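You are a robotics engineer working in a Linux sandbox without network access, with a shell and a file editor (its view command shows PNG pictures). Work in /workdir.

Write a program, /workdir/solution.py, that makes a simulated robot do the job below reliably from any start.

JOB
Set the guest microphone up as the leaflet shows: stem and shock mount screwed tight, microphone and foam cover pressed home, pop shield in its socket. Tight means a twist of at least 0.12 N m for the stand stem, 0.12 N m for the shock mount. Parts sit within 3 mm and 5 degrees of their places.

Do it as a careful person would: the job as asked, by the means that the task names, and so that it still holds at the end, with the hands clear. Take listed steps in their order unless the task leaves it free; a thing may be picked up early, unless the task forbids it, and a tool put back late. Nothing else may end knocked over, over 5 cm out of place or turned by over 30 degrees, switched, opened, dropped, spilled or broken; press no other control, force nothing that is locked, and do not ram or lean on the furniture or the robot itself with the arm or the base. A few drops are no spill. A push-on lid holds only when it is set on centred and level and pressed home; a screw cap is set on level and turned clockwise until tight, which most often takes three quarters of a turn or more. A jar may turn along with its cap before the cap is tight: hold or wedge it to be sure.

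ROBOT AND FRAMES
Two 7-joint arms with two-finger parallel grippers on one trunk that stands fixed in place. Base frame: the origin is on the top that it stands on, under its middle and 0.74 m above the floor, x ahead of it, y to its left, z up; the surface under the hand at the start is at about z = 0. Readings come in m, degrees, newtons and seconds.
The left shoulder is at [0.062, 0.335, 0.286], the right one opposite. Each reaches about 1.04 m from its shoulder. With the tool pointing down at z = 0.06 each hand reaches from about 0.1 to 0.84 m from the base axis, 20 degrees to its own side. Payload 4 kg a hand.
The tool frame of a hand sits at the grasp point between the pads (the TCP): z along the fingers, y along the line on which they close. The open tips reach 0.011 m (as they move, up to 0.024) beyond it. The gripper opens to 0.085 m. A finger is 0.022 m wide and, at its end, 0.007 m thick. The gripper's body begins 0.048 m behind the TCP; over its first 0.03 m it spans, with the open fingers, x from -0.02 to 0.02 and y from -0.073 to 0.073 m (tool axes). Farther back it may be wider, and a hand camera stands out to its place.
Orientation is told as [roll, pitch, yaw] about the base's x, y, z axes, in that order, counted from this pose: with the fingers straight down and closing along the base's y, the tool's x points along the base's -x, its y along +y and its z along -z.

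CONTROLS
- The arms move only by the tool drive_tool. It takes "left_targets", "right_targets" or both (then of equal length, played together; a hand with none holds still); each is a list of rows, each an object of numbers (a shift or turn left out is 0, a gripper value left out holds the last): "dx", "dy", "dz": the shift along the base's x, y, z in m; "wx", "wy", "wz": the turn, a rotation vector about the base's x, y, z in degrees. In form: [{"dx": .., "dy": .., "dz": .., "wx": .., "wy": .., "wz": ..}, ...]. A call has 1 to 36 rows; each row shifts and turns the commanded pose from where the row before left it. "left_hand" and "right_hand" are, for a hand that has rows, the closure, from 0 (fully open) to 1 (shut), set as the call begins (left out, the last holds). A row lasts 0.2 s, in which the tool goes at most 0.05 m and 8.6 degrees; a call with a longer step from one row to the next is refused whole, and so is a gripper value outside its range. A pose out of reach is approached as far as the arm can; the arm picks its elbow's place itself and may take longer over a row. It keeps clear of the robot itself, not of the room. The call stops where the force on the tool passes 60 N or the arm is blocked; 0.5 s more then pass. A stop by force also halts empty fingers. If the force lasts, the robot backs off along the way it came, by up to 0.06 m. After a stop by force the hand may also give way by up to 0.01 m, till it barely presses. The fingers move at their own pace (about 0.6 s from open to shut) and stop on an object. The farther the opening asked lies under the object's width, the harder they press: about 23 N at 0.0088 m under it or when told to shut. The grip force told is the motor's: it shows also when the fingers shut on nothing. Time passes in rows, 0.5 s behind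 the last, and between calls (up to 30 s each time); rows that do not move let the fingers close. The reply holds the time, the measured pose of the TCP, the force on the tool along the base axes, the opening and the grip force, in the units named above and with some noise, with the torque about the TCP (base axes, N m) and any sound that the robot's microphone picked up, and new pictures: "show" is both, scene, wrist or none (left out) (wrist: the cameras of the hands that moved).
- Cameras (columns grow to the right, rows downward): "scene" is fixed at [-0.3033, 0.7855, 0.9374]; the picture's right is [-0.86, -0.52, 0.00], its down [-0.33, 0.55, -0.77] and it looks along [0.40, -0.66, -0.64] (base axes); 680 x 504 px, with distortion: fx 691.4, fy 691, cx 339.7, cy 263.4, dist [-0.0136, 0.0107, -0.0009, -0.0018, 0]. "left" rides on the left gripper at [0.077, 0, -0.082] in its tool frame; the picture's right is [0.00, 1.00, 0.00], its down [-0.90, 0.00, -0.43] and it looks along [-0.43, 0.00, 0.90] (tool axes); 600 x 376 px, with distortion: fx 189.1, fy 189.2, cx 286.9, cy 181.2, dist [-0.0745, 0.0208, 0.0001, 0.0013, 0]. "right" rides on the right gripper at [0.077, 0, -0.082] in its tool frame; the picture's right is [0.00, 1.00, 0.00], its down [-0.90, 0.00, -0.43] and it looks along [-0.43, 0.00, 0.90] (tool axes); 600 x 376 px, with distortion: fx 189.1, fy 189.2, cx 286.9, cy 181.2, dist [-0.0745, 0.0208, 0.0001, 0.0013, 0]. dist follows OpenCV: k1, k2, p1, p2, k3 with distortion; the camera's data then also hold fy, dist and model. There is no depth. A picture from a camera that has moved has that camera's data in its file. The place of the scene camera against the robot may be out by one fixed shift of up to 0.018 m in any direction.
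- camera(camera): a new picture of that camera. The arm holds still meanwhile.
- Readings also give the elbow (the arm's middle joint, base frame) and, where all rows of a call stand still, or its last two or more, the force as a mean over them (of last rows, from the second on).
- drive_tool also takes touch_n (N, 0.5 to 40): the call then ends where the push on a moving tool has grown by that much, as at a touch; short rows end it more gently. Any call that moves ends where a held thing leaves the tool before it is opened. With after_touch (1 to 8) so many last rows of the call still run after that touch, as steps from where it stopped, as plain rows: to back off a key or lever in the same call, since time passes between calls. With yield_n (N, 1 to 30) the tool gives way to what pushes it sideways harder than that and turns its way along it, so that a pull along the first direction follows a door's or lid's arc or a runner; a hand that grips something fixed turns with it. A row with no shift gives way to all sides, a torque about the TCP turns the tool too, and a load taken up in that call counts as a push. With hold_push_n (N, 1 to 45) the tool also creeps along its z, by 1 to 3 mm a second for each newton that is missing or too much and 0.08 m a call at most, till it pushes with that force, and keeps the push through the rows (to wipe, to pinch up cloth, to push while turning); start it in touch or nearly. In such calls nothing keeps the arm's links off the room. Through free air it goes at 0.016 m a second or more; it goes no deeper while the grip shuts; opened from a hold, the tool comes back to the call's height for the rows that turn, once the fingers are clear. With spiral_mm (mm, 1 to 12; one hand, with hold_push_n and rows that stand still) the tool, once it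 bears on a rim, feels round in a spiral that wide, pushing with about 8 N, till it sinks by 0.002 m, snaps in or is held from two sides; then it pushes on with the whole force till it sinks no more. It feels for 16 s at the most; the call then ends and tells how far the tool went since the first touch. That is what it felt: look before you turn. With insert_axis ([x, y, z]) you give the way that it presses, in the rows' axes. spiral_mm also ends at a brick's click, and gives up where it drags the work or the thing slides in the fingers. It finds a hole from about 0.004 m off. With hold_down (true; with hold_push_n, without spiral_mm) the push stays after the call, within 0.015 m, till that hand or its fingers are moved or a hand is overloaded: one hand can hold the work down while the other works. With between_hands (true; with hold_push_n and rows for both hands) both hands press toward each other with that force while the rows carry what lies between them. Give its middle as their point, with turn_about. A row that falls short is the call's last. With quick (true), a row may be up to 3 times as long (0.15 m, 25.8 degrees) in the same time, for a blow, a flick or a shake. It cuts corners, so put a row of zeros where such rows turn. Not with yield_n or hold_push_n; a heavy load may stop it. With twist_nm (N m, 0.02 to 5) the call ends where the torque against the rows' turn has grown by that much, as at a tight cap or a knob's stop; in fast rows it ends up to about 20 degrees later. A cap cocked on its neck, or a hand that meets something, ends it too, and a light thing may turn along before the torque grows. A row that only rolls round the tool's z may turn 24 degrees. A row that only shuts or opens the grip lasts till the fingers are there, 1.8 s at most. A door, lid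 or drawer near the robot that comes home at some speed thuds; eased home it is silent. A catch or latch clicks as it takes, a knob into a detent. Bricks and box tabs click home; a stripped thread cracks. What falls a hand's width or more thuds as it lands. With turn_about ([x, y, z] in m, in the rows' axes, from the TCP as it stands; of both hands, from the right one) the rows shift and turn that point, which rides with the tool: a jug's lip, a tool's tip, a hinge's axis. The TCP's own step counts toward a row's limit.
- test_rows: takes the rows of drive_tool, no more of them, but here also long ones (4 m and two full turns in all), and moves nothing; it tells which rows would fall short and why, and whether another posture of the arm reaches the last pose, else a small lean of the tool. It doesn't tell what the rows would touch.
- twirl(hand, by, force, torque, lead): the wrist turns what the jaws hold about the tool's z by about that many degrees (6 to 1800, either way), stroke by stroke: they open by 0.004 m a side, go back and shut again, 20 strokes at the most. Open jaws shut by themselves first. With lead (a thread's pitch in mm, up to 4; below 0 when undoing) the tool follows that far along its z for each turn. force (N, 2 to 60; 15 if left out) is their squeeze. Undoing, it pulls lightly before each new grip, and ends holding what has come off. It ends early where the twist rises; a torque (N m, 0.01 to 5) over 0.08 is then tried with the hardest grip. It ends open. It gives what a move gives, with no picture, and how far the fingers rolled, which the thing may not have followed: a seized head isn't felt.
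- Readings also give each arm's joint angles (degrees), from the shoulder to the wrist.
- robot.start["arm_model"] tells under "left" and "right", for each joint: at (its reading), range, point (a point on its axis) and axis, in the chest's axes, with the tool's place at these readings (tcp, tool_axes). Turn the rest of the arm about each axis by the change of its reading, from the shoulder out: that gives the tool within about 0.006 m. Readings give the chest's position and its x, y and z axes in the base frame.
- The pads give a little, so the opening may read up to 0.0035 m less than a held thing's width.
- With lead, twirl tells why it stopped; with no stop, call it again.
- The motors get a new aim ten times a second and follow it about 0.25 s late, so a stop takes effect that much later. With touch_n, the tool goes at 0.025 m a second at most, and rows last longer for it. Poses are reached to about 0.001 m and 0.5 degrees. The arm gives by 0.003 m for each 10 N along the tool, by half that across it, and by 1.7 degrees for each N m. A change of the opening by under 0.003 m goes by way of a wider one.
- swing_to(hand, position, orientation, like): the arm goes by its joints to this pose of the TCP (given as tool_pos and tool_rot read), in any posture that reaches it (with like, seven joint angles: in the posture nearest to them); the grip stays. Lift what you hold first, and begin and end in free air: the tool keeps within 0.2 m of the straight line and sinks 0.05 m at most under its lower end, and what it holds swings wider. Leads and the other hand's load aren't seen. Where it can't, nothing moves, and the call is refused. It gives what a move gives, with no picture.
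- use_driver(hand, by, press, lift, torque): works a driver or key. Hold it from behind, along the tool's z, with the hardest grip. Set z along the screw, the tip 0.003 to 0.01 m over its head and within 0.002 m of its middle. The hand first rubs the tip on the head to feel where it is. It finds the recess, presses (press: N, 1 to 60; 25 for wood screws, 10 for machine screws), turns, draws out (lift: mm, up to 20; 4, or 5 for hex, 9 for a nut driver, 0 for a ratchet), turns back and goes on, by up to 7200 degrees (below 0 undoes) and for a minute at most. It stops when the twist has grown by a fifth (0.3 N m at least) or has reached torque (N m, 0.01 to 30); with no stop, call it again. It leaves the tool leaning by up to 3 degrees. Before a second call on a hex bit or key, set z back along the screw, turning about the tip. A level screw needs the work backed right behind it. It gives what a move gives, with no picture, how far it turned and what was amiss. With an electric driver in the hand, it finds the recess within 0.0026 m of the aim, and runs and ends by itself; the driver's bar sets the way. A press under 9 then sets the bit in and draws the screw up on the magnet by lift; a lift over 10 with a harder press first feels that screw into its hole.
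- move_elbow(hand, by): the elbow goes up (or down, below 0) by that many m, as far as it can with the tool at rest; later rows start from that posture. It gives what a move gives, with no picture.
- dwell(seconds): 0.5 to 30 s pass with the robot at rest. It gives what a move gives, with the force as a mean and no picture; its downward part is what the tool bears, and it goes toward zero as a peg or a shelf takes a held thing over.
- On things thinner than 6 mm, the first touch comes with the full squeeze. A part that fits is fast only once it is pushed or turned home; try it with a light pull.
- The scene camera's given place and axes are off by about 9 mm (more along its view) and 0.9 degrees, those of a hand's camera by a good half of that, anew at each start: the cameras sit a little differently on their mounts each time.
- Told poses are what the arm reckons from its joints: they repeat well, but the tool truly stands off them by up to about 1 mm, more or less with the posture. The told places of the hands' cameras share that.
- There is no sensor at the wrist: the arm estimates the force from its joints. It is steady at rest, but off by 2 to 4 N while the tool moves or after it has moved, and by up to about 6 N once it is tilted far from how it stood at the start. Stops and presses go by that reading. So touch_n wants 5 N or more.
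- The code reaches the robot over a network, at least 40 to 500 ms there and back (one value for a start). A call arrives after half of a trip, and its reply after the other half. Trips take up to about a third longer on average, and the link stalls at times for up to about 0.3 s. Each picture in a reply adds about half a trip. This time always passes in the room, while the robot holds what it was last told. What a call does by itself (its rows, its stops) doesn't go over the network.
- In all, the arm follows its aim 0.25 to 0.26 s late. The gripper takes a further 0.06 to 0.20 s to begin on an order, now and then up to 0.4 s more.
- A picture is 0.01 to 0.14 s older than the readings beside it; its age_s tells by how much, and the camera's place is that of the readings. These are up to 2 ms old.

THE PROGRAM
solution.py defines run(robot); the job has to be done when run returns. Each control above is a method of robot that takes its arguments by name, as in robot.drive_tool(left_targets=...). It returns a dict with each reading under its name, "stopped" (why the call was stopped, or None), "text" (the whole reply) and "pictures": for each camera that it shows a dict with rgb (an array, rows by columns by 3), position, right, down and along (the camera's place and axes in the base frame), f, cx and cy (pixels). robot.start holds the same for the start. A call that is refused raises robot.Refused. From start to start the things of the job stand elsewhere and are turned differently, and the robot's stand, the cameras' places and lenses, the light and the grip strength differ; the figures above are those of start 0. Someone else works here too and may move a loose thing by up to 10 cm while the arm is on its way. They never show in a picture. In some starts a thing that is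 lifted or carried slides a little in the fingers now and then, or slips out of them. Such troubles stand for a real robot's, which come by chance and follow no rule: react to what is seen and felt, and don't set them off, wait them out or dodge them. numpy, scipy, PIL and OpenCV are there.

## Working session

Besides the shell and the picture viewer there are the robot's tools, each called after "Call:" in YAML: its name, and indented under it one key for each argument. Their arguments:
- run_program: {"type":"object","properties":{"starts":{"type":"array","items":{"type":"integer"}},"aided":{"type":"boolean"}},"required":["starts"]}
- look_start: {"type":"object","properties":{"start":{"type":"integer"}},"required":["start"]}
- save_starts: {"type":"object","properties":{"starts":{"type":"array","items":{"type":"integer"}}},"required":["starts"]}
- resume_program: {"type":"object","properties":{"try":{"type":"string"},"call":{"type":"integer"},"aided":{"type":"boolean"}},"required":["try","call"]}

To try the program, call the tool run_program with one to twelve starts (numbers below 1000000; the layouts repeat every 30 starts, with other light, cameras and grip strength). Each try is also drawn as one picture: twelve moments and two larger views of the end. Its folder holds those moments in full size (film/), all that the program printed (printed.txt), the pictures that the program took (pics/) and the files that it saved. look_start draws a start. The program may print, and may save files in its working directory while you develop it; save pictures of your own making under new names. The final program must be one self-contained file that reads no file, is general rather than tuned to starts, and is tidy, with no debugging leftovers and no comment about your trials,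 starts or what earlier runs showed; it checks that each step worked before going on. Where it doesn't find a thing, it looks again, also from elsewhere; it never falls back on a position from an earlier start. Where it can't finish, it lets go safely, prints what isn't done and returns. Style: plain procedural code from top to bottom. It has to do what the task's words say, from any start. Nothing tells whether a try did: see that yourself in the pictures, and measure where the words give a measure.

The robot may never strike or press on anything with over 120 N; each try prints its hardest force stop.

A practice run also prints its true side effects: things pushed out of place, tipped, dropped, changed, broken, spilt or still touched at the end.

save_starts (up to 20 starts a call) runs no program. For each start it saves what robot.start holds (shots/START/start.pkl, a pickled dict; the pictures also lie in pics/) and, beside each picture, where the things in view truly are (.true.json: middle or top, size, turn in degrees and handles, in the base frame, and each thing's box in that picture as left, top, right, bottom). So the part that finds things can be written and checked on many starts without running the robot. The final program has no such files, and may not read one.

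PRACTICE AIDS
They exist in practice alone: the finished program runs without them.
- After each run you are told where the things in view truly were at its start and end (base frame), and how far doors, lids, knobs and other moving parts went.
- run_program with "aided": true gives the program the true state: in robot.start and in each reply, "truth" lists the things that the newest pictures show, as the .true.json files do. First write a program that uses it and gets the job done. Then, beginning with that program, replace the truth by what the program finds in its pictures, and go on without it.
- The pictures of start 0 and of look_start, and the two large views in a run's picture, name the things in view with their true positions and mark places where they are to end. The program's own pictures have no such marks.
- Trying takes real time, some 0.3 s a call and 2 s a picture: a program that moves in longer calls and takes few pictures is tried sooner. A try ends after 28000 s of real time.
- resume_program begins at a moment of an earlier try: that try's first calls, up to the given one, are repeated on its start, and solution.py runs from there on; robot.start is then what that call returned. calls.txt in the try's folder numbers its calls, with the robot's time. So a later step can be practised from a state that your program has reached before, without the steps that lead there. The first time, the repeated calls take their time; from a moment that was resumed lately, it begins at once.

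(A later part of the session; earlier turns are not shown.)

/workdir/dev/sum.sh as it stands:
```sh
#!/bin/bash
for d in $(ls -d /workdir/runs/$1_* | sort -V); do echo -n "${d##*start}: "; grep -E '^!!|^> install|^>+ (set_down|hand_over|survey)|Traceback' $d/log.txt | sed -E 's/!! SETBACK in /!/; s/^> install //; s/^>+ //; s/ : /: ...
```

Call:
run_program:
  starts: [31,32,33,35,36,39,41,42,43,44,45,46]
  aided: true

```text
start 31: the program ran to its end; ended at 2600 s after 942 calls; force stops 0; side effects: none; picture: runs/029_start31/film.png
truly, at the start (base frame, m): stand foot middle [0.295, -0.279, 0.019], turned -173.0 degrees; pop shield middle [0.099, -0.544, 0.128], turned -82.0 degrees; stand stem middle [0.088, 0.16, 0.036], turned -109.0 degrees; shock mount middle [0.186, -0.021, 0.024], turned 146.0 degrees; guest microphone middle [0.154, -0.27, 0.058], turned -174.0 degrees; foam cover middle [0.357, -0.487, 0.027], turned -172.0 degrees; microphone leaflet middle [0.542, -0.189, 0.133], turned -85.0 degrees
truly, at the end (base frame, m): stand foot middle [0.295, -0.279, 0.019], turned -173.0 degrees; pop shield middle [0.302, -0.366, 0.018], turned -75.0 degrees; stand stem middle [0.298, -0.279, 0.062], turned 81.0 degrees; shock mount middle [0.298, -0.279, 0.11], turned 114.0 degrees; guest microphone middle [0.298, -0.279, 0.164], turned 144.0 degrees; foam cover middle [0.298, -0.279, 0.209], turned -97.0 degrees; peg board middle [0.195, 0.14, 0.011], turned -90.0 degrees
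Not done: shield (the shield is not on the stand).

start 32: the program ran to its end; ended at 1613 s after 593 calls; force stops 0; side effects: gm mic was dropped, not set down; gm mount was dropped, not set down; picture: runs/029_start32/film.png
truly, at the start (base frame, m): stand foot middle [0.285, -0.18, 0.019], turned -71.0 degrees; pop shield middle [0.321, -0.438, 0.128], turned -81.0 degrees; stand stem middle [0.252, 0.001, 0.048], turned -20.0 degrees; shock mount middle [0.356, 0.163, 0.024], turned 140.0 degrees; guest microphone middle [0.337, -0.529, 0.058], turned 18.0 degrees; foam cover middle [0.355, -0.032, 0.027], turned 4.0 degrees; microphone leaflet middle [0.539, -0.101, 0.133], turned -86.0 degrees; peg board middle [0.213, 0.065, 0.011], turned -55.0 degrees; parts block middle [0.313, -0.388, 0.019], turned -81.0 degrees
truly, at the end (base frame, m): stand foot middle [0.285, -0.18, 0.019], turned -71.0 degrees; pop shield middle [0.304, -0.236, 0.127], turned -71.0 degrees; stand stem middle [0.284, -0.177, 0.062], turned -35.0 degrees; shock mount middle [0.284, -0.177, 0.11], turned -2.0 degrees; guest microphone middle [0.284, -0.177, 0.164], turned 131.0 degrees; foam cover middle [0.284, -0.177, 0.209], turned -169.0 degrees; parts block middle [0.313, -0.388, 0.019], turned -81.0 degrees

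start 33: the program ran to its end; ended at 2344 s after 750 calls; force stops 0; side effects: none; picture: runs/029_start33/film.png
truly, at the start (base frame, m): stand foot middle [0.28, -0.031, 0.019], turned -61.0 degrees; pop shield middle [0.21, -0.423, 0.128], turned -95.0 degrees; stand stem middle [0.191, 0.128, 0.036], turned -149.0 degrees; shock mount middle [0.24, 0.209, 0.024], turned -66.0 degrees; guest microphone middle [0.117, -0.239, 0.058], turned -7.0 degrees; foam cover middle [0.124, -0.109, 0.027], turned -92.0 degrees; microphone leaflet middle [0.53, -0.033, 0.133], turned -83.0 degrees; peg board middle [0.305, 0.179, 0.011], turned -120.0 degrees; parts block middle [0.214, -0.373, 0.019], turned -95.0 degrees
truly, at the end (base frame, m): stand foot middle [0.281, -0.031, 0.019], turned -61.0 degrees; pop shield middle [0.21, -0.423, 0.128], turned -95.0 degrees; shock mount middle [0.446, 0.625, 0.024], turned -55.0 degrees; guest microphone middle [0.117, -0.239, 0.058], turned -7.0 degrees; foam cover middle [0.124, -0.109, 0.027], turned -92.0 degrees; peg board middle [0.305, 0.179, 0.011], turned -120.0 degrees
Not done: mount, mic, foam, shield (the mount was not found).

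start 35: the program ran to its end; ended at 2256 s after 839 calls; force stops 0; side effects: gm mic was dropped, not set down; gm stem was dropped, not set down; picture: runs/029_start35/film.png
truly, at the start (base frame, m): stand foot middle [0.281, 0.173, 0.019], turned -6.0 degrees; pop shield middle [0.325, -0.326, 0.128], turned -103.0 degrees; stand stem middle [0.332, 0.282, 0.012], turned -171.0 degrees; shock mount middle [0.2, 0.428, 0.024], turned 91.0 degrees; guest microphone middle [0.223, -0.369, 0.058], turned 94.0 degrees; foam cover middle [0.154, 0.013, 0.027], turned 20.0 degrees; microphone leaflet middle [0.531, 0.207, 0.133], turned -98.0 degrees; peg board middle [0.267, 0.403, 0.011], turned -82.0 degrees; parts block middle [0.337, -0.277, 0.019], turned -103.0 degrees
truly, at the end (base frame, m): stand foot middle [0.28, 0.173, 0.019], turned -12.0 degrees; pop shield middle [0.338, 0.161, 0.127], turned 168.0 degrees; stand stem middle [0.277, 0.174, 0.062], turned -7.0 degrees; shock mount middle [0.277, 0.174, 0.11], turned -60.0 degrees; guest microphone middle [0.277, 0.174, 0.164], turned -81.0 degrees; foam cover middle [0.277, 0.174, 0.209], turned 168.0 degrees; peg board middle [0.268, 0.403, 0.011], turned -82.0 degrees

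start 36: the program ran to its end; ended at 3476 s after 1479 calls; force stops 0; side effects: gm mount was dropped, not set down; gm stem was dropped, not set down; picture: runs/029_start36/film.png
truly, at the start (base frame, m): stand foot middle [0.342, -0.027, 0.019], turned -4.0 degrees; pop shield middle [0.183, -0.197, 0.128], turned -77.0 degrees; stand stem middle [0.191, 0.229, 0.036], turned 162.0 degrees; shock mount middle [0.242, 0.361, 0.024], turned -110.0 degrees; guest microphone middle [0.148, -0.327, 0.019], turned -176.0 degrees; foam cover middle [0.196, 0.001, 0.027], turned -101.0 degrees; microphone leaflet middle [0.576, 0.091, 0.133], turned -78.0 degrees; parts block middle [0.172, -0.148, 0.019], turned -77.0 degrees
truly, at the end (base frame, m): stand foot middle [0.342, -0.027, 0.019], turned -10.0 degrees; pop shield middle [0.416, 0.067, 0.038], turned 170.0 degrees; stand stem middle [0.34, -0.026, 0.062], turned 12.0 degrees; shock mount middle [0.34, -0.026, 0.11], turned 109.0 degrees; guest microphone middle [0.34, -0.026, 0.164], turned -16.0 degrees; foam cover middle [0.34, -0.026, 0.209], turned 29.0 degrees; peg board middle [0.169, 0.377, 0.011], turned -83.0 degrees
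Not done: shield (the shield did not go in).

start 39: the program ran to its end; ended at 4273 s after 1196 calls; force stops 0; side effects: none; picture: runs/029_start39/film.png
truly, at the start (base frame, m): stand foot middle [0.06, 0.161, 0.019], turned 115.0 degrees; pop shield middle [0.169, -0.234, 0.128], turned -81.0 degrees; stand stem middle [0.171, 0.544, 0.036], turned 99.0 degrees; shock mount middle [0.102, 0.493, 0.024], turned 23.0 degrees; guest microphone middle [0.149, -0.026, 0.058], turned 15.0 degrees; foam cover middle [0.221, -0.031, 0.027], turned -105.0 degrees; microphone leaflet middle [0.488, 0.006, 0.133], turned -105.0 degrees; frame rail middle [0.251, 0.94, 0.011], turned 1.0 degrees; frame rail middle [0.255, 0.995, 0.011], turned -1.0 degrees; teal block middle [0.246, 1.06, 0.038], turned -92.0 degrees; parts block middle [0.161, -0.185, 0.019], turned -81.0 degrees; brown block middle [0.318, 1.08, 0.05], turned -87.0 degrees
truly, at the end (base frame, m): stand foot middle [0.06, 0.16, 0.019], turned 109.0 degrees; pop shield middle [0.348, 0.411, 0.026], turned 126.0 degrees; stand stem middle [0.06, 0.158, 0.062], turned -61.0 degrees; shock mount middle [0.06, 0.158, 0.11], turned -123.0 degrees; guest microphone middle [0.06, 0.158, 0.164], turned 49.0 degrees; foam cover middle [0.06, 0.158, 0.209], turned 87.0 degrees; peg board middle [0.195, 0.44, 0.011], turned -90.0 degrees
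Not done: shield (the shield was not found).

start 41: the program ran to its end; ended at 2047 s after 786 calls; force stops 0; side effects: none; picture: runs/029_start41/film.png
truly, at the start (base frame, m): stand foot middle [0.21, 0.117, 0.019], turned -101.0 degrees; pop shield middle [0.276, -0.287, 0.128], turned -124.0 degrees; stand stem middle [0.177, 0.231, 0.036], turned -152.0 degrees; shock mount middle [0.328, 0.303, 0.024], turned 51.0 degrees; guest microphone middle [0.419, -0.134, 0.019], turned 143.0 degrees; foam cover middle [0.219, -0.067, 0.027], turned -5.0 degrees; microphone leaflet middle [0.541, 0.083, 0.133], turned -80.0 degrees; parts block middle [0.304, -0.246, 0.019], turned -124.0 degrees; peg board middle [0.196, 0.338, 0.011], turned -77.0 degrees
truly, at the end (base frame, m): stand foot middle [0.209, 0.117, 0.019], turned -114.0 degrees; pop shield middle [0.185, 0.063, 0.127], turned -114.0 degrees; stand stem middle [0.211, 0.119, 0.062], turned -95.0 degrees; shock mount middle [0.211, 0.119, 0.11], turned 49.0 degrees; guest microphone middle [0.211, 0.119, 0.164], turned -114.0 degrees; foam cover middle [0.211, 0.119, 0.209], turned -170.0 degrees; peg board middle [0.196, 0.338, 0.011], turned -77.0 degrees

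start 42: the program ran to its end; ended at 522 s after 192 calls; force stops 0; side effects: none; picture: runs/029_start42/film.png
truly, at the start (base frame, m): stand foot middle [0.154, 0.1, 0.019], turned -107.0 degrees; pop shield middle [0.314, -0.152, 0.128], turned -75.0 degrees; stand stem middle [0.206, 0.222, 0.036], turned 7.0 degrees; shock mount middle [0.266, 0.36, 0.036], turned 90.0 degrees; guest microphone middle [0.143, -0.124, 0.058], turned -148.0 degrees; foam cover middle [0.135, -0.031, 0.027], turned -177.0 degrees; microphone leaflet middle [0.567, 0.074, 0.133], turned -85.0 degrees; parts block middle [0.301, -0.104, 0.019], turned -75.0 degrees; peg board middle [0.248, 0.371, 0.011], turned -103.0 degrees
truly, at the end (base frame, m): stand foot middle [0.154, 0.1, 0.019], turned -107.0 degrees; pop shield middle [0.314, -0.152, 0.128], turned -75.0 degrees; stand stem middle [0.443, 0.145, 0.012], turned 5.0 degrees; shock mount middle [0.266, 0.36, 0.036], turned 90.0 degrees; guest microphone middle [0.143, -0.124, 0.058], turned -148.0 degrees; foam cover middle [0.135, -0.031, 0.027], turned -177.0 degrees; peg board middle [0.248, 0.371, 0.011], turned -103.0 degrees
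Not done: stem, mount, mic, foam, shield (no way to do it within reach).

start 43: the program ran to its end; ended at 1706 s after 658 calls; force stops 0; side effects: gm cover on the floor; picture: runs/029_start43/film.png
truly, at the start (base frame, m): stand foot middle [0.212, -0.209, 0.019], turned -43.0 degrees; pop shield middle [0.243, -0.588, 0.128], turned -84.0 degrees; stand stem middle [0.181, 0.013, 0.036], turned 36.0 degrees; shock mount middle [0.321, -0.048, 0.024], turned 22.0 degrees; guest microphone middle [0.23, -0.388, 0.058], turned -76.0 degrees; foam cover middle [0.377, -0.434, 0.027], turned -170.0 degrees; peg board middle [0.245, 0.09, 0.011], turned -90.0 degrees; parts block middle [0.237, -0.538, 0.019], turned -84.0 degrees; microphone leaflet middle [0.583, -0.277, 0.133], turned -90.0 degrees
truly, at the end (base frame, m): stand foot middle [0.212, -0.209, 0.019], turned -46.0 degrees; pop shield middle [0.243, -0.588, 0.128], turned -84.0 degrees; stand stem middle [0.21, -0.207, 0.062], turned -65.0 degrees; shock mount middle [0.21, -0.207, 0.11], turned -98.0 degrees; guest microphone middle [0.21, -0.207, 0.164], turned 20.0 degrees
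Not done: foam, shield (the foam was not found).

start 44: the program ran to its end; ended at 1620 s after 603 calls; force stops 0; side effects: none; picture: runs/029_start44/film.png
truly, at the start (base frame, m): stand foot middle [0.318, -0.12, 0.019], turned -123.0 degrees; pop shield middle [0.3, -0.536, 0.128], turned -78.0 degrees; stand stem middle [0.164, 0.268, 0.036], turned 93.0 degrees; shock mount middle [0.225, 0.038, 0.024], turned -110.0 degrees; guest microphone middle [0.148, -0.195, 0.058], turned -4.0 degrees; foam cover middle [0.319, -0.305, 0.027], turned 14.0 degrees; microphone leaflet middle [0.565, -0.027, 0.133], turned -102.0 degrees; peg board middle [0.244, 0.19, 0.011], turned -90.0 degrees; parts block middle [0.289, -0.488, 0.019], turned -78.0 degrees
truly, at the end (base frame, m): stand foot middle [0.318, -0.12, 0.019], turned -124.0 degrees; pop shield middle [0.285, -0.17, 0.127], turned 56.0 degrees; stand stem middle [0.319, -0.118, 0.062], turned -137.0 degrees; shock mount middle [0.319, -0.118, 0.11], turned 165.0 degrees; guest microphone middle [0.319, -0.118, 0.164], turned -20.0 degrees; foam cover middle [0.319, -0.118, 0.209], turned 41.0 degrees; peg board middle [0.244, 0.19, 0.011], turned -90.0 degrees

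start 45: the program ran to its end; ended at 1884 s after 604 calls; force stops 0; side effects: gm mount was dropped, not set down; gm stem was dropped, not set down; picture: runs/029_start45/film.png
truly, at the start (base frame, m): stand foot middle [0.239, 0.261, 0.019], turned -138.0 degrees; pop shield middle [0.118, -0.136, 0.128], turned -117.0 degrees; stand stem middle [0.534, 0.334, 0.036], turned 175.0 degrees; shock mount middle [0.395, 0.553, 0.024], turned 136.0 degrees; guest microphone middle [0.121, -0.083, 0.07], turned -32.0 degrees; foam cover middle [0.068, 0.193, 0.027], turned -66.0 degrees; microphone leaflet middle [0.506, 0.017, 0.133], turned -143.0 degrees; peg board middle [0.387, 0.433, 0.011], turned -110.0 degrees; parts block middle [0.141, -0.091, 0.019], turned -117.0 degrees
truly, at the end (base frame, m): stand foot middle [0.239, 0.261, 0.019], turned -138.0 degrees; pop shield middle [0.194, 0.221, 0.127], turned -138.0 degrees; stand stem middle [0.24, 0.263, 0.062], turned 127.0 degrees; shock mount middle [0.24, 0.263, 0.11], turned 36.0 degrees; guest microphone middle [0.24, 0.263, 0.164], turned -1.0 degrees; foam cover middle [0.24, 0.263, 0.209], turned 114.0 degrees

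start 46: the program ran to its end; ended at 2694 s after 916 calls; force stops 0; side effects: gm shield on the floor; picture: runs/029_start46/film.png
truly, at the start (base frame, m): stand foot middle [0.235, -0.245, 0.019], turned 16.0 degrees; pop shield middle [0.168, -0.507, 0.128], turned -103.0 degrees; stand stem middle [0.218, 0.273, 0.036], turned -46.0 degrees; shock mount middle [0.292, -0.023, 0.024], turned 106.0 degrees; guest microphone middle [0.298, -0.422, 0.058], turned -101.0 degrees; microphone leaflet middle [0.524, -0.057, 0.133], turned -74.0 degrees; peg board middle [0.195, 0.14, 0.011], turned -90.0 degrees; parts block middle [0.18, -0.459, 0.019], turned -103.0 degrees
truly, at the end (base frame, m): stand foot middle [0.235, -0.245, 0.019], turned 13.0 degrees; stand stem middle [0.232, -0.246, 0.062], turned -44.0 degrees; shock mount middle [0.232, -0.246, 0.11], turned 70.0 degrees; guest microphone middle [0.232, -0.246, 0.164], turned -65.0 degrees; foam cover middle [0.232, -0.246, 0.209], turned -103.0 degrees; peg board middle [0.195, 0.14, 0.011], turned -90.0 degrees
Not done: shield (the shield was not found).
```

```bash
cd /workdir; W=1500 dev/sum.sh 029
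```

```text
31: survey; stem; !travel right:stem slipped; stem; set_down x2; mount; !! TEST DROP mount [0.213, -0.057, 0.092]; !travel right:mount slipped; mount; set_down x2; mic; !! TEST DROP mic [0.205, -0.3, 0.125]; !travel left:mic slipped; mic; survey; set_down x2; foam; !! TEST DROP foam [0.327, -0.391, 0.286]; !travel right:foam slipped; foam; shield; !travel right:shield slipped; shield; !travel left:no free way for left hand; !take shield:fingers did not get hold of shield; shield; !take shield:fingers did not get hold of shield; shield; hand_over; !hand_over:fingers met something on way to shield; shield; hand_over; !hand_over:fingers met something on way to shield; shield; hand_over; !hand_over:fingers did not get hold of shield; shield; hand_over; !hand_over:fingers did not get hold of shield; shield; set_down; hand_over; !feel_in:shield did not go in; shield; !seen_height left shield:shield is not on stand
32: survey; stem; !! TEST DROP stem [0.255, -0.087, 0.063]; !travel left:stem slipped; stem; mount; !! TEST DROP mount [0.334, -0.033, 0.137]; !travel left:mount slipped; mount; survey; set_down; mic; !! TEST DROP mic [0.338, -0.529, 0.233]; !travel right:mic slipped; mic; set_down; foam; !! TEST DROP foam [0.394, -0.013, 0.287]; !travel right:foam slipped; foam; shield; !! TEST DROP shield [0.246, -0.271, 0.086]; !travel right:shield slipped; shield; hand_over
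33: survey; stem; !! TEST DROP stem [0.229, 0.019, 0.09]; !travel right:stem slipped; stem; set_down x2; mount; !! TEST DROP mount [0.251, -0.009, 0.137]; !travel right:mount slipped; mount; survey; set_down; !travel left:no free way for left hand x5; mount; set_down; !travel left:no free way for left hand x5; mount; set_down; !travel left:no free way for left hand; !travel left:mount slipped; mount; survey; !locate mount:mount was not found; mount; survey; !locate mount:mount was not found; mount; survey; !locate mount:mount was not found; mount; survey; !locate mount:mount was not found; mount; survey; !locate mount:mount was not found
35: survey; stem; set_down; !! TEST DROP stem [0.224, 0.147, 0.313]; !travel right:stem slipped; stem; set_down x2; mount; !take mount:mount is no longer where it was; mount; set_down; !! TEST DROP mount [0.152, 0.482, 0.088]; !travel left:mount slipped; mount; set_down; !take mount:mount slipped; mount; set_down x2; mic; !! TEST DROP mic [0.324, -0.082, 0.187]; !travel left:mic slipped; mic; set_down; foam; !! TEST DROP foam [0.195, 0.079, 0.286]; !travel left:foam slipped; foam; survey; !take foam:fingers did not get hold of foam; foam; !take foam:fingers did not get hold of foam; foam; !shove foam:no way to do it within reach; foam; !take foam:right arm did not get through: out of reach; !regain_footing:right arm did not get through: out of reach; foam; set_down x3; !travel right:foam slipped; foam; shield; !! TEST DROP shield [0.388, -0.083, 0.084]; !travel right:shield slipped; shield; hand_over
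36: survey; stem; !! TEST DROP stem [0.255, 0.048, 0.126]; !travel right:stem slipped; stem; set_down; !take stem:stem slipped; stem; set_down; mount; !! TEST DROP mount [0.28, -0.045, 0.174]; !travel right:mount slipped; mount; set_down; !travel right:no free way for right hand x4; set_down x2; !take mount:mount slipped; mount; set_down x2; mic; set_down; !! TEST DROP mic [0.5, -0.16, 0.091]; !travel right:mic slipped; mic; foam; !take foam:foam slipped; foam; !! TEST DROP foam [0.248, -0.041, 0.204]; !travel right:foam slipped; foam; shield; !! TEST DROP shield [0.357, -0.117, 0.084]; !travel right:shield slipped; shield; survey; hand_over; !feel_in:shield did not go in; shield; !seen_height right shield:shield is not on stand; shield; survey x2; hand_over; !feel_in:shield has moved in fingers; shield; !feel_in:shield did not go in; shield; !feel_in:shield did not go in; shield; !feel_in:shield did not go in; shield; set_down; !set_down:no way to do it within reach; shield; !feel_in:shield did not go in; set_down; !set_down:no way to do it within reach
39: survey; stem; !! TEST DROP stem [0.263, 0.426, 0.097]; !travel left:stem slipped; stem; mount; set_down; !! TEST DROP mount [0.164, 0.457, 0.087]; !travel left:mount slipped; mount; mic; !! TEST DROP mic [0.147, 0.001, 0.1]; !travel right:mic slipped; mic; foam; !! TEST DROP foam [0.07, 0.109, 0.287]; !travel right:foam slipped; foam; set_down x2; shield; !! TEST DROP shield [0.069, 0.037, 0.265]; !travel left:shield slipped; shield; survey; !locate shield:shield was not found; shield; survey; !locate shield:shield was not found; shield; survey; !locate shield:shield was not found; shield; survey; !locate shield:shield was not found; shield; survey; !locate shield:shield was not found; shield; survey; !locate shield:shield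 was not found; shield; survey; !locate shield:shield was not found; shield; survey; !locate shield:shield was not found
41: survey; stem; !! TEST DROP stem [0.151, 0.023, 0.098]; !travel right:stem slipped; stem; mount; !! TEST DROP mount [0.269, 0.187, 0.138]; !travel right:mount slipped; mount; set_down x3; mic; set_down; !! TEST DROP mic [0.343, -0.121, 0.114]; !travel left:mic slipped; mic; set_down; foam; !! TEST DROP foam [0.204, 0.076, 0.287]; !travel left:foam slipped; foam; set_down; !take foam:foam slipped; foam; set_down x2; !take foam:foam slipped; foam; shield; !! TEST DROP shield [0.246, -0.024, 0.085]; !travel right:shield slipped; shield; survey; !take shield:no way to do it within reach; shield; hand_over; !find_stand right:shield slipped; shield; hand_over
42: survey; stem; !! TEST DROP stem [0.167, 0.127, 0.091]; !travel right:stem slipped; stem; survey; !take stem:no way to do it within reach; stem; !take stem:no way to do it within reach; stem; !shove stem:no way to do it within reach; stem; !take stem:no way to do it within reach; stem; !take stem:no way to do it within reach; stem; !take stem:no way to do it within reach; stem; !shove stem:no way to do it within reach; stem; !take stem:no way to do it within reach
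43: survey; stem; !! TEST DROP stem [0.186, -0.041, 0.091]; !travel left:stem slipped; stem; set_down x2; mount; !! TEST DROP mount [0.241, -0.108, 0.113]; !travel left:mount slipped; mount; !take mount:mount is no longer where it was; mount; set_down; mic; !! TEST DROP mic [0.374, -0.318, 0.151]; !travel left:mic slipped; mic; foam; !! TEST DROP foam [0.244, -0.266, 0.287]; !travel right:foam slipped; foam; survey; !locate foam:foam was not found; foam; survey; !locate foam:foam was not found; foam; survey; !locate foam:foam was not found; foam; survey; !locate foam:foam was not found; foam; survey; !locate foam:foam was not found; foam; survey; !locate foam:foam was not found; foam; survey; !locate foam:foam was not found; foam; survey; !locate foam:foam was not found
44: survey; stem; !! TEST DROP stem [0.254, -0.039, 0.091]; !travel right:stem slipped; stem; mount; !! TEST DROP mount [0.244, -0.002, 0.095]; !travel right:mount slipped; mount; set_down x2; mic; !! TEST DROP mic [0.219, -0.111, 0.129]; !travel left:mic slipped; mic; foam; !! TEST DROP foam [0.314, -0.173, 0.287]; !travel left:foam slipped; foam; survey; shield; !! TEST DROP shield [0.263, -0.158, 0.234]; !travel right:shield slipped; shield; hand_over; !travel left:shield slipped; shield; hand_over
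45: survey; stem; !! TEST DROP stem [0.283, 0.3, 0.09]; !travel left:stem slipped; stem; set_down; mount; !! TEST DROP mount [0.39, 0.503, 0.138]; !travel left:mount slipped; mount; mic; !! TEST DROP mic [0.156, -0.012, 0.103]; !travel left:mic slipped; mic; foam; !! TEST DROP foam [0.188, 0.184, 0.219]; !travel right:foam slipped; foam; set_down x2; shield; !! TEST DROP shield [0.198, 0.197, 0.235]; !travel left:shield slipped; shield; survey; hand_over
46: survey; stem; !! TEST DROP stem [0.265, 0.032, 0.092]; !travel right:stem slipped; stem; mount; !! TEST DROP mount [0.239, -0.138, 0.116]; !travel left:mount slipped; mount; survey; set_down x2; mic; !! TEST DROP mic [0.291, -0.397, 0.187]; !travel right:mic slipped; mic; foam; !! TEST DROP foam [0.098, -0.156, 0.188]; !travel left:foam slipped; foam; set_down x2; shield; !travel right:shield slipped; shield; survey; !locate shield:shield was not found; shield; survey; !locate shield:shield was not found; shield; survey; !locate shield:shield was not found; shield; survey; !locate shield:shield was not found; shield; survey; !locate shield:shield was not found; shield; survey; !locate shield:shield was not found; shield; survey; !locate shield:shield was not found; shield; survey; !locate shield:shield was not found
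```

```bash
cd /workdir; grep -v '^[0-9]' runs/029_start42/log.txt | sed -n '/TEST DROP/,$p' | cut -c1-200 | head -22; grep -v '^[0-9]' runs/029_start39/log.txt | sed -n '/TEST DROP shield/,$p' | cut -c1-200 | head -32
```

```text
!! TEST DROP stem [0.167, 0.127, 0.091]
!! SETBACK in travel right : the stem slipped out of the fingers
> regain_footing
> install stem
>> fetch stem
>>> take stem
>>>> locate stem
  = recognise stem mid[0.1016,-0.0155,0.0115] z0.0115 y-123.6 t90.0 q0.36 TRUE [0.443,0.145,0.012] y5.0 t90 z-0.002 cpu1.4
  = recognise stem None cpu1.2
  = recognise mic None cpu1.7
  = recognise stem None cpu1.6
  = recognise stem None cpu2.6
>>>>> survey
  = guess_place foam mid[0.136,-0.032,0.027] z0.0000 y0.0 t0.0 q-1.00 TRUE [0.135,-0.031,0.027] y-177.0 t0 z0.0 cpu2.0
  = guess_place mount mid[0.272,0.364,0.024] z0.0000 y0.0 t0.0 q-1.00 TRUE [0.266,0.36,0.036] y90.0 t0 z0.012 cpu5.8
  = guess_place mic mid[0.144,-0.124,0.0575] z0.0000 y0.0 t0.0 q-1.00 TRUE [0.143,-0.124,0.058] y-148.0 t0 z0.0 cpu5.8
  = guess_place stem mid[0.444,0.152,0.0115] z0.0115 y93.8 t90.0 q-1.00 TRUE [0.443,0.145,0.012] y5.0 t90 z-0.002 cpu3.6
  = recognise stem mid[0.4434,0.1449,0.0115] z0.0115 y95.1 t90.0 q0.74 TRUE [0.443,0.145,0.012] y5.0 t90 z-0.002 cpu0.8
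!! SETBACK in take stem : no way to do it within reach
> regain_footing
> install stem
>> fetch stem
!! TEST DROP shield [0.069, 0.037, 0.265]
!! SETBACK in travel left : the shield slipped out of the fingers
> regain_footing
> install shield
>> fetch shield
>>> take shield
>>>> locate shield
  = recognise shield None cpu1.8
  = recognise shield None cpu1.6
  = recognise shield None cpu1.7
>>>>> survey
  = guess_place shield mid[0.376,0.4219,0.0083] z0.0083 y-138.3 t90.0 q-1.00 TRUE [0.363,0.42,0.026] y128.0 t80 z-0.034 cpu15.9
  = recognise shield None cpu8.7
  = recognise shield None cpu6.3
  = recognise shield None cpu9.4
  = guess_place shield mid[0.376,0.4219,0.0083] z0.0083 y-138.3 t90.0 q-1.00 TRUE [0.363,0.42,0.026] y128.0 t80 z-0.034 cpu16.6
  = recognise shield None cpu10.5
  = recognise shield None cpu5.2
  = recognise shield None cpu7.6
  = guess_place shield mid[0.376,0.4219,0.0083] z0.0083 y-138.3 t90.0 q-1.00 TRUE [0.363,0.42,0.026] y128.0 t80 z-0.034 cpu16.2
  = recognise shield None cpu6.3
  = recognise shield None cpu6.4
  = recognise shield None cpu7.3
!! SETBACK in locate shield : the shield was not found
> regain_footing
> install shield
>> fetch shield
>>> take shield
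>>>> locate shield
  = recognise shield None cpu8.4
  = recognise shield None cpu5.7
  = recognise shield None cpu6.5
```

View /workdir/runs/029_start42/film.png

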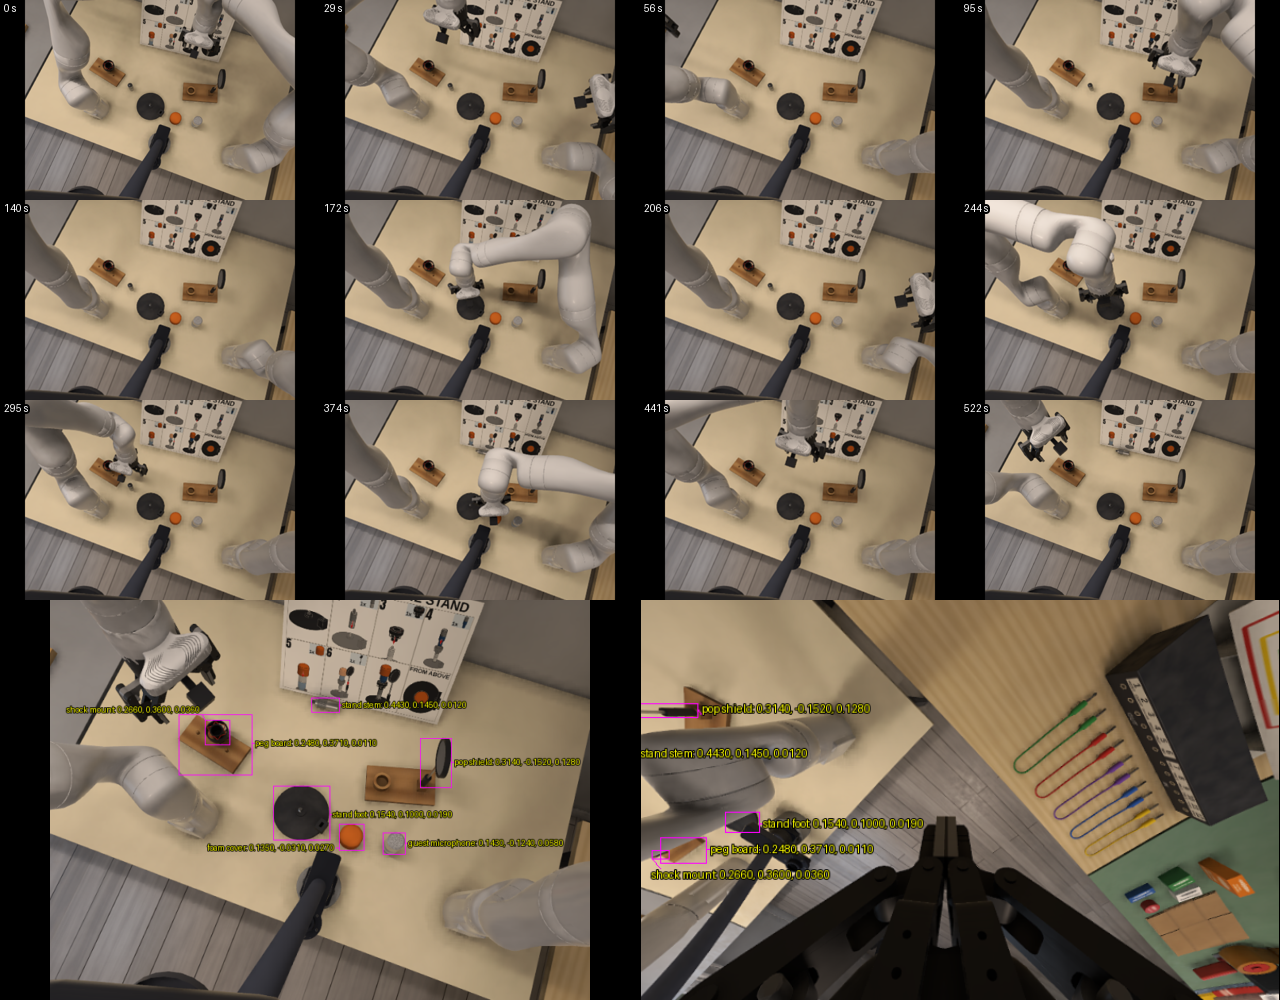

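```bash
cd /workdir; grep -n '' runs/029_start31/log.txt | sed -n '/install shield/,$p' | grep -v '^[0-9]*:[0-9]' | grep -v '> install\|>> fetch\|regain\|locate' | cut -c1-235 | head -60
```

```text
669:>>> take shield
674:  = recognise shield mid[0.0963,-0.5461,0.128] z0.0130 y97.5 t0.0 q0.96 TRUE [0.099,-0.544,0.128] y-82.0 t0 z0.013 cpu13.0
683:  = take shield held shield base[-0.0015,0.0,0.2097] axis[0.005,-0.0,-1.0] mid[0.0962,-0.546,0.1736] z0.0586 y-82.8 t0.0 q-1.00 TRUE [0.099,-0.545,0.173] y-83.0 t0 z0.058 cpu13.4
684:>> line_up
686:!! SETBACK in travel right : the shield slipped out of the fingers
691:>>> take shield
696:  = recognise shield mid[0.1618,-0.4239,0.0083] z0.0083 y80.9 t90.0 q0.77 TRUE [0.164,-0.42,0.01] y-117.0 t93 z-0.004 cpu6.1
699:  = recognise shield mid[0.1629,-0.4209,0.0093] z0.0160 y81.3 t93.3 q0.89 TRUE [0.164,-0.42,0.01] y-117.0 t93 z-0.004 cpu8.4
712:>>>>> reset_posture left
715:!! SETBACK in travel left : no free way for the left hand
734:!! SETBACK in take shield : the fingers did not get hold of the shield
738:>>> take shield
742:  = recognise shield mid[0.1617,-0.4207,0.0094] z0.0154 y81.0 t93.0 q0.80 TRUE [0.163,-0.419,0.01] y-108.0 t93 z-0.004 cpu9.4
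751:!! SETBACK in take shield : the fingers did not get hold of the shield
755:>>> shove shield
759:  = recognise shield mid[0.1612,-0.4203,0.0091] z0.0149 y80.7 t92.9 q0.80 TRUE [0.162,-0.419,0.01] y-108.0 t93 z-0.004 cpu8.6
766:>>> take shield
770:  = recognise shield mid[0.1584,-0.4141,0.0083] z0.0083 y78.9 t90.0 q0.68 TRUE [0.16,-0.411,0.01] y-109.0 t93 z-0.004 cpu8.4
774:  = recognise shield mid[0.1591,-0.4129,0.0093] z0.0159 y80.1 t93.3 q0.87 TRUE [0.16,-0.411,0.01] y-109.0 t93 z-0.004 cpu8.1
783:  = take shield held shield base[0.0804,-0.0,-0.0286] axis[-0.868,0.0,0.497] mid[0.1584,-0.4115,0.0519] z0.0588 y79.4 t93.4 q-1.00 TRUE [0.158,-0.41,0.053] y-100.0 t93 z0.039 cpu17.3
784:>>> hand_over
789:  = fit_held held shield base[0.0773,-0.0,-0.0541] axis[-0.819,0.0,0.573] mid[0.3495,0.0506,0.2076] z0.1591 y90.0 t65.1 q-1.00 TRUE [0.349,0.067,0.2] y103.0 t70 z0.15 cpu1.0
806:!! SETBACK in hand_over : the fingers met something on the way to the shield
810:>>> hand_over
811:>>>>> reset_posture right
817:  = fit_held held shield base[0.0787,0.0002,-0.0606] axis[-0.823,0.0,0.568] mid[0.3495,0.0582,0.2041] z0.1453 y90.0 t59.2 q-1.00 TRUE [0.349,0.081,0.194] y108.0 t70 z0.142 cpu0.8
834:!! SETBACK in hand_over : the fingers met something on the way to the shield
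838:>>> hand_over
841:  = fit_held held shield base[0.0745,0.0002,-0.058] axis[-0.822,0.0,0.569] mid[0.3505,0.0677,0.2015] z0.1456 y90.0 t60.9 q-1.00 TRUE [0.349,0.086,0.188] y110.0 t72 z0.14 cpu0.7
860:!! SETBACK in hand_over : the fingers did not get hold of the shield
864:>>> hand_over
867:  = fit_held held shield base[0.0813,0.0002,-0.0492] axis[-0.875,0.0,0.484] mid[0.3505,0.0622,0.1988] z0.1331 y90.1 t55.2 q-1.00 TRUE [0.35,0.082,0.185] y108.0 t72 z0.139 cpu0.7
886:!! SETBACK in hand_over : the fingers did not get hold of the shield
890:>>> set_down
892:  = fit_held held shield base[0.0813,-0.0,-0.0483] axis[-0.876,0.0,0.482] mid[0.3507,0.0629,0.1987] z0.1327 y90.0 t55.0 q-1.00 TRUE [0.35,0.082,0.185] y108.0 t72 z0.138 cpu0.9
895:  = fit_held held shield base[0.0819,0.0002,-0.0478] axis[-0.879,0.0,0.476] mid[0.3439,0.0305,0.0614] z0.0617 y90.2 t90.2 q-1.00 TRUE [0.343,0.038,0.04] y-108.0 t107 z-0.007 cpu0.9
900:>>> take shield
904:  = recognise shield mid[0.3431,0.0396,0.0065] z0.0089 y90.3 t91.2 q0.82 TRUE [0.344,0.04,0.008] y-82.0 t91 z-0.004 cpu5.6
913:  = take shield held shield base[-0.0456,-0.0,0.0165] axis[1.0,0.0,-0.0] mid[0.3431,0.0395,0.0517] z0.0541 y90.5 t91.2 q-1.00 TRUE [0.342,0.039,0.052] y-95.0 t91 z0.041 cpu6.3
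914:>>> hand_over
917:  = fit_held held shield base[-0.0452,-0.001,0.0213] axis[1.0,0.0,-0.0] mid[0.2793,-0.0119,0.1994] z0.1417 y90.1 t59.9 q-1.00 TRUE [0.279,-0.015,0.204] y90.0 t60 z0.139 cpu2.2
937:>> line_up
943:  = stand_in True mid[0.2947,-0.2811,0.019] z0.0000 y-173.0 t0.0 q0.97 TRUE [0.295,-0.279,0.019] y-173.0 t0 z0.0 cpu0.1
944:  = fit_held held shield base[-0.0534,0.0,0.2058] axis[0.253,-0.0,-0.968] mid[0.2269,-0.2164,0.1784] z0.0634 y-172.7 t0.4 q-1.00 TRUE [0.227,-0.216,0.171] y-173.0 t1 z0.055 cpu0.3
947:  = stand_in True mid[0.2945,-0.2811,0.019] z0.0000 y-173.0 t0.0 q0.92 TRUE [0.295,-0.279,0.019] y-173.0 t0 z0.0 cpu0.1
951:  = feel_depth -0.0079 held shield base[-0.0554,0.0,0.2134] axis[0.253,-0.0,-0.968] mid[0.229,-0.2889,0.1552] z0.0402 y-172.7 t0.4 q-1.00 TRUE [0.229,-0.289,0.155] y-173.0 t1 z0.039 cpu0.0
955:  = stand_in True mid[0.2945,-0.2814,0.019] z0.0000 y-172.8 t0.0 q0.97 TRUE [0.295,-0.279,0.019] y-173.0 t0 z0.0 cpu0.1
956:  = fit_held held shield base[-0.0372,0.0003,0.2172] axis[0.155,-0.0,-0.988] mid[0.2268,-0.2224,0.1813] z0.0669 y-173.2 t5.7 q-1.00 TRUE [0.226,-0.215,0.181] y-173.0 t1 z0.065 cpu0.2
959:  = stand_in True mid[0.2945,-0.2811,0.019] z0.0000 y-172.8 t0.0 q0.92 TRUE [0.295,-0.279,0.019] y-173.0 t0 z0.0 cpu0.1
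963:  = feel_depth 0.0004 held shield base[-0.0372,0.0003,0.2169] axis[0.155,-0.0,-0.988] mid[0.2289,-0.2893,0.1552] z0.0402 y-173.1 t0.1 q-1.00 TRUE [0.228,-0.282,0.155] y-173.0 t5 z0.037 cpu0.0
964:  = fit_held held shield base[-0.0369,0.0007,0.2171] axis[0.153,-0.0,-0.988] mid[0.2286,-0.2895,0.155] z0.0400 y-173.1 t0.1 q-1.00 TRUE [0.228,-0.282,0.155] y-173.0 t5 z0.037 cpu0.3
965:  = line_up mid[0.2355,-0.2889,0.127] z0.0120 y-172.8 t0.0 q-1.00 TRUE [0.228,-0.282,0.155] y-173.0 t5 z0.037 turn 0 cpu1.9
966:>> feel_in
1038:!! SETBACK in feel_in : the shield did not go in
1043:>> line_up
1046:  = stand_in True mid[0.2943,-0.2811,0.019] z0.0000 y-173.1 t0.0 q0.95 TRUE [0.295,-0.279,0.019] y-173.0 t0 z0.0 cpu0.1
1047:  = fit_held held shield base[-0.037,0.0009,0.2177] axis[0.152,-0.0,-0.988] mid[0.2258,-0.2144,0.1798] z0.0648 y-172.6 t0.3 q-1.00 TRUE [0.226,-0.207,0.181] y-172.0 t5 z0.063 cpu0.2
1050:  = stand_in True mid[0.2947,-0.281,0.019] z0.0000 y-173.1 t0.0 q0.91 TRUE [0.295,-0.279,0.019] y-173.0 t0 z0.0 cpu0.0
1054:  = feel_depth 0.0007 held shield base[-0.0369,0.0009,0.217] axis[0.152,-0.0,-0.988] mid[0.2287,-0.2891,0.1548] z0.0398 y-173.0 t0.2 q-1.00 TRUE [0.229,-0.282,0.155] y-173.0 t5 z0.037 cpu0.0
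1055:  = fit_held held shield base[-0.0367,0.001,0.217] axis[0.152,-0.0,-0.988] mid[0.2286,-0.2893,0.1548] z0.0398 y-173.0 t0.2 q-1.00 TRUE [0.229,-0.282,0.155] y-173.0 t5 z0.037 cpu0.3
```

```bash
cd /workdir; ls; ls dev src; wc -l src/*.py
```

```text
dev
layouts.txt
pics
runs
shots
solution.py
src
start0
dev:
__pycache__
build.py
cal.pkl
cal.py
cam.py
col.pkl
col.py
d1.py
d2.py
d3.py
d4.py
data.py
drop.py
ed.py
f1.py
f2.py
f3.py
f4.py
f5.py
fake.py
feet.pkl
h1.py
h2.py
h3.py
h4.py
h5.py
h6.py
held.pkl
hook.py
kin.py
lg.sh
lib.py
lint.py
mkstocks.py
mont.py
new_old.py
p1.py
p2.py
p3.py
par.sh
pk.py
r1.py
r2.py
r3.py
r4.py
r5.py
s1.py
s2.py
s3.py
s4.py
seg.sh
shape.py
shape2.py
stocks.pkl
sum.sh
t1.py
t2.py
t3.py
t4.py
trace.py
tri.py
truth.py
v1.py
v2.py
v3.py
v4.py
v5.py
v6.py
y1.py
y2.py
y3.py
y4.py

src:
10_head.py
20_geometry.py
30_motion.py
40_cameras.py
44_outlines.py
46_finding.py
50_looking.py
60_handling.py
70_fitting.py
    82 src/10_head.py
   239 src/20_geometry.py
   336 src/30_motion.py
   122 src/40_cameras.py
   142 src/44_outlines.py
   361 src/46_finding.py
   199 src/50_looking.py
   376 src/60_handling.py
   342 src/70_fitting.py
  2199 total
```

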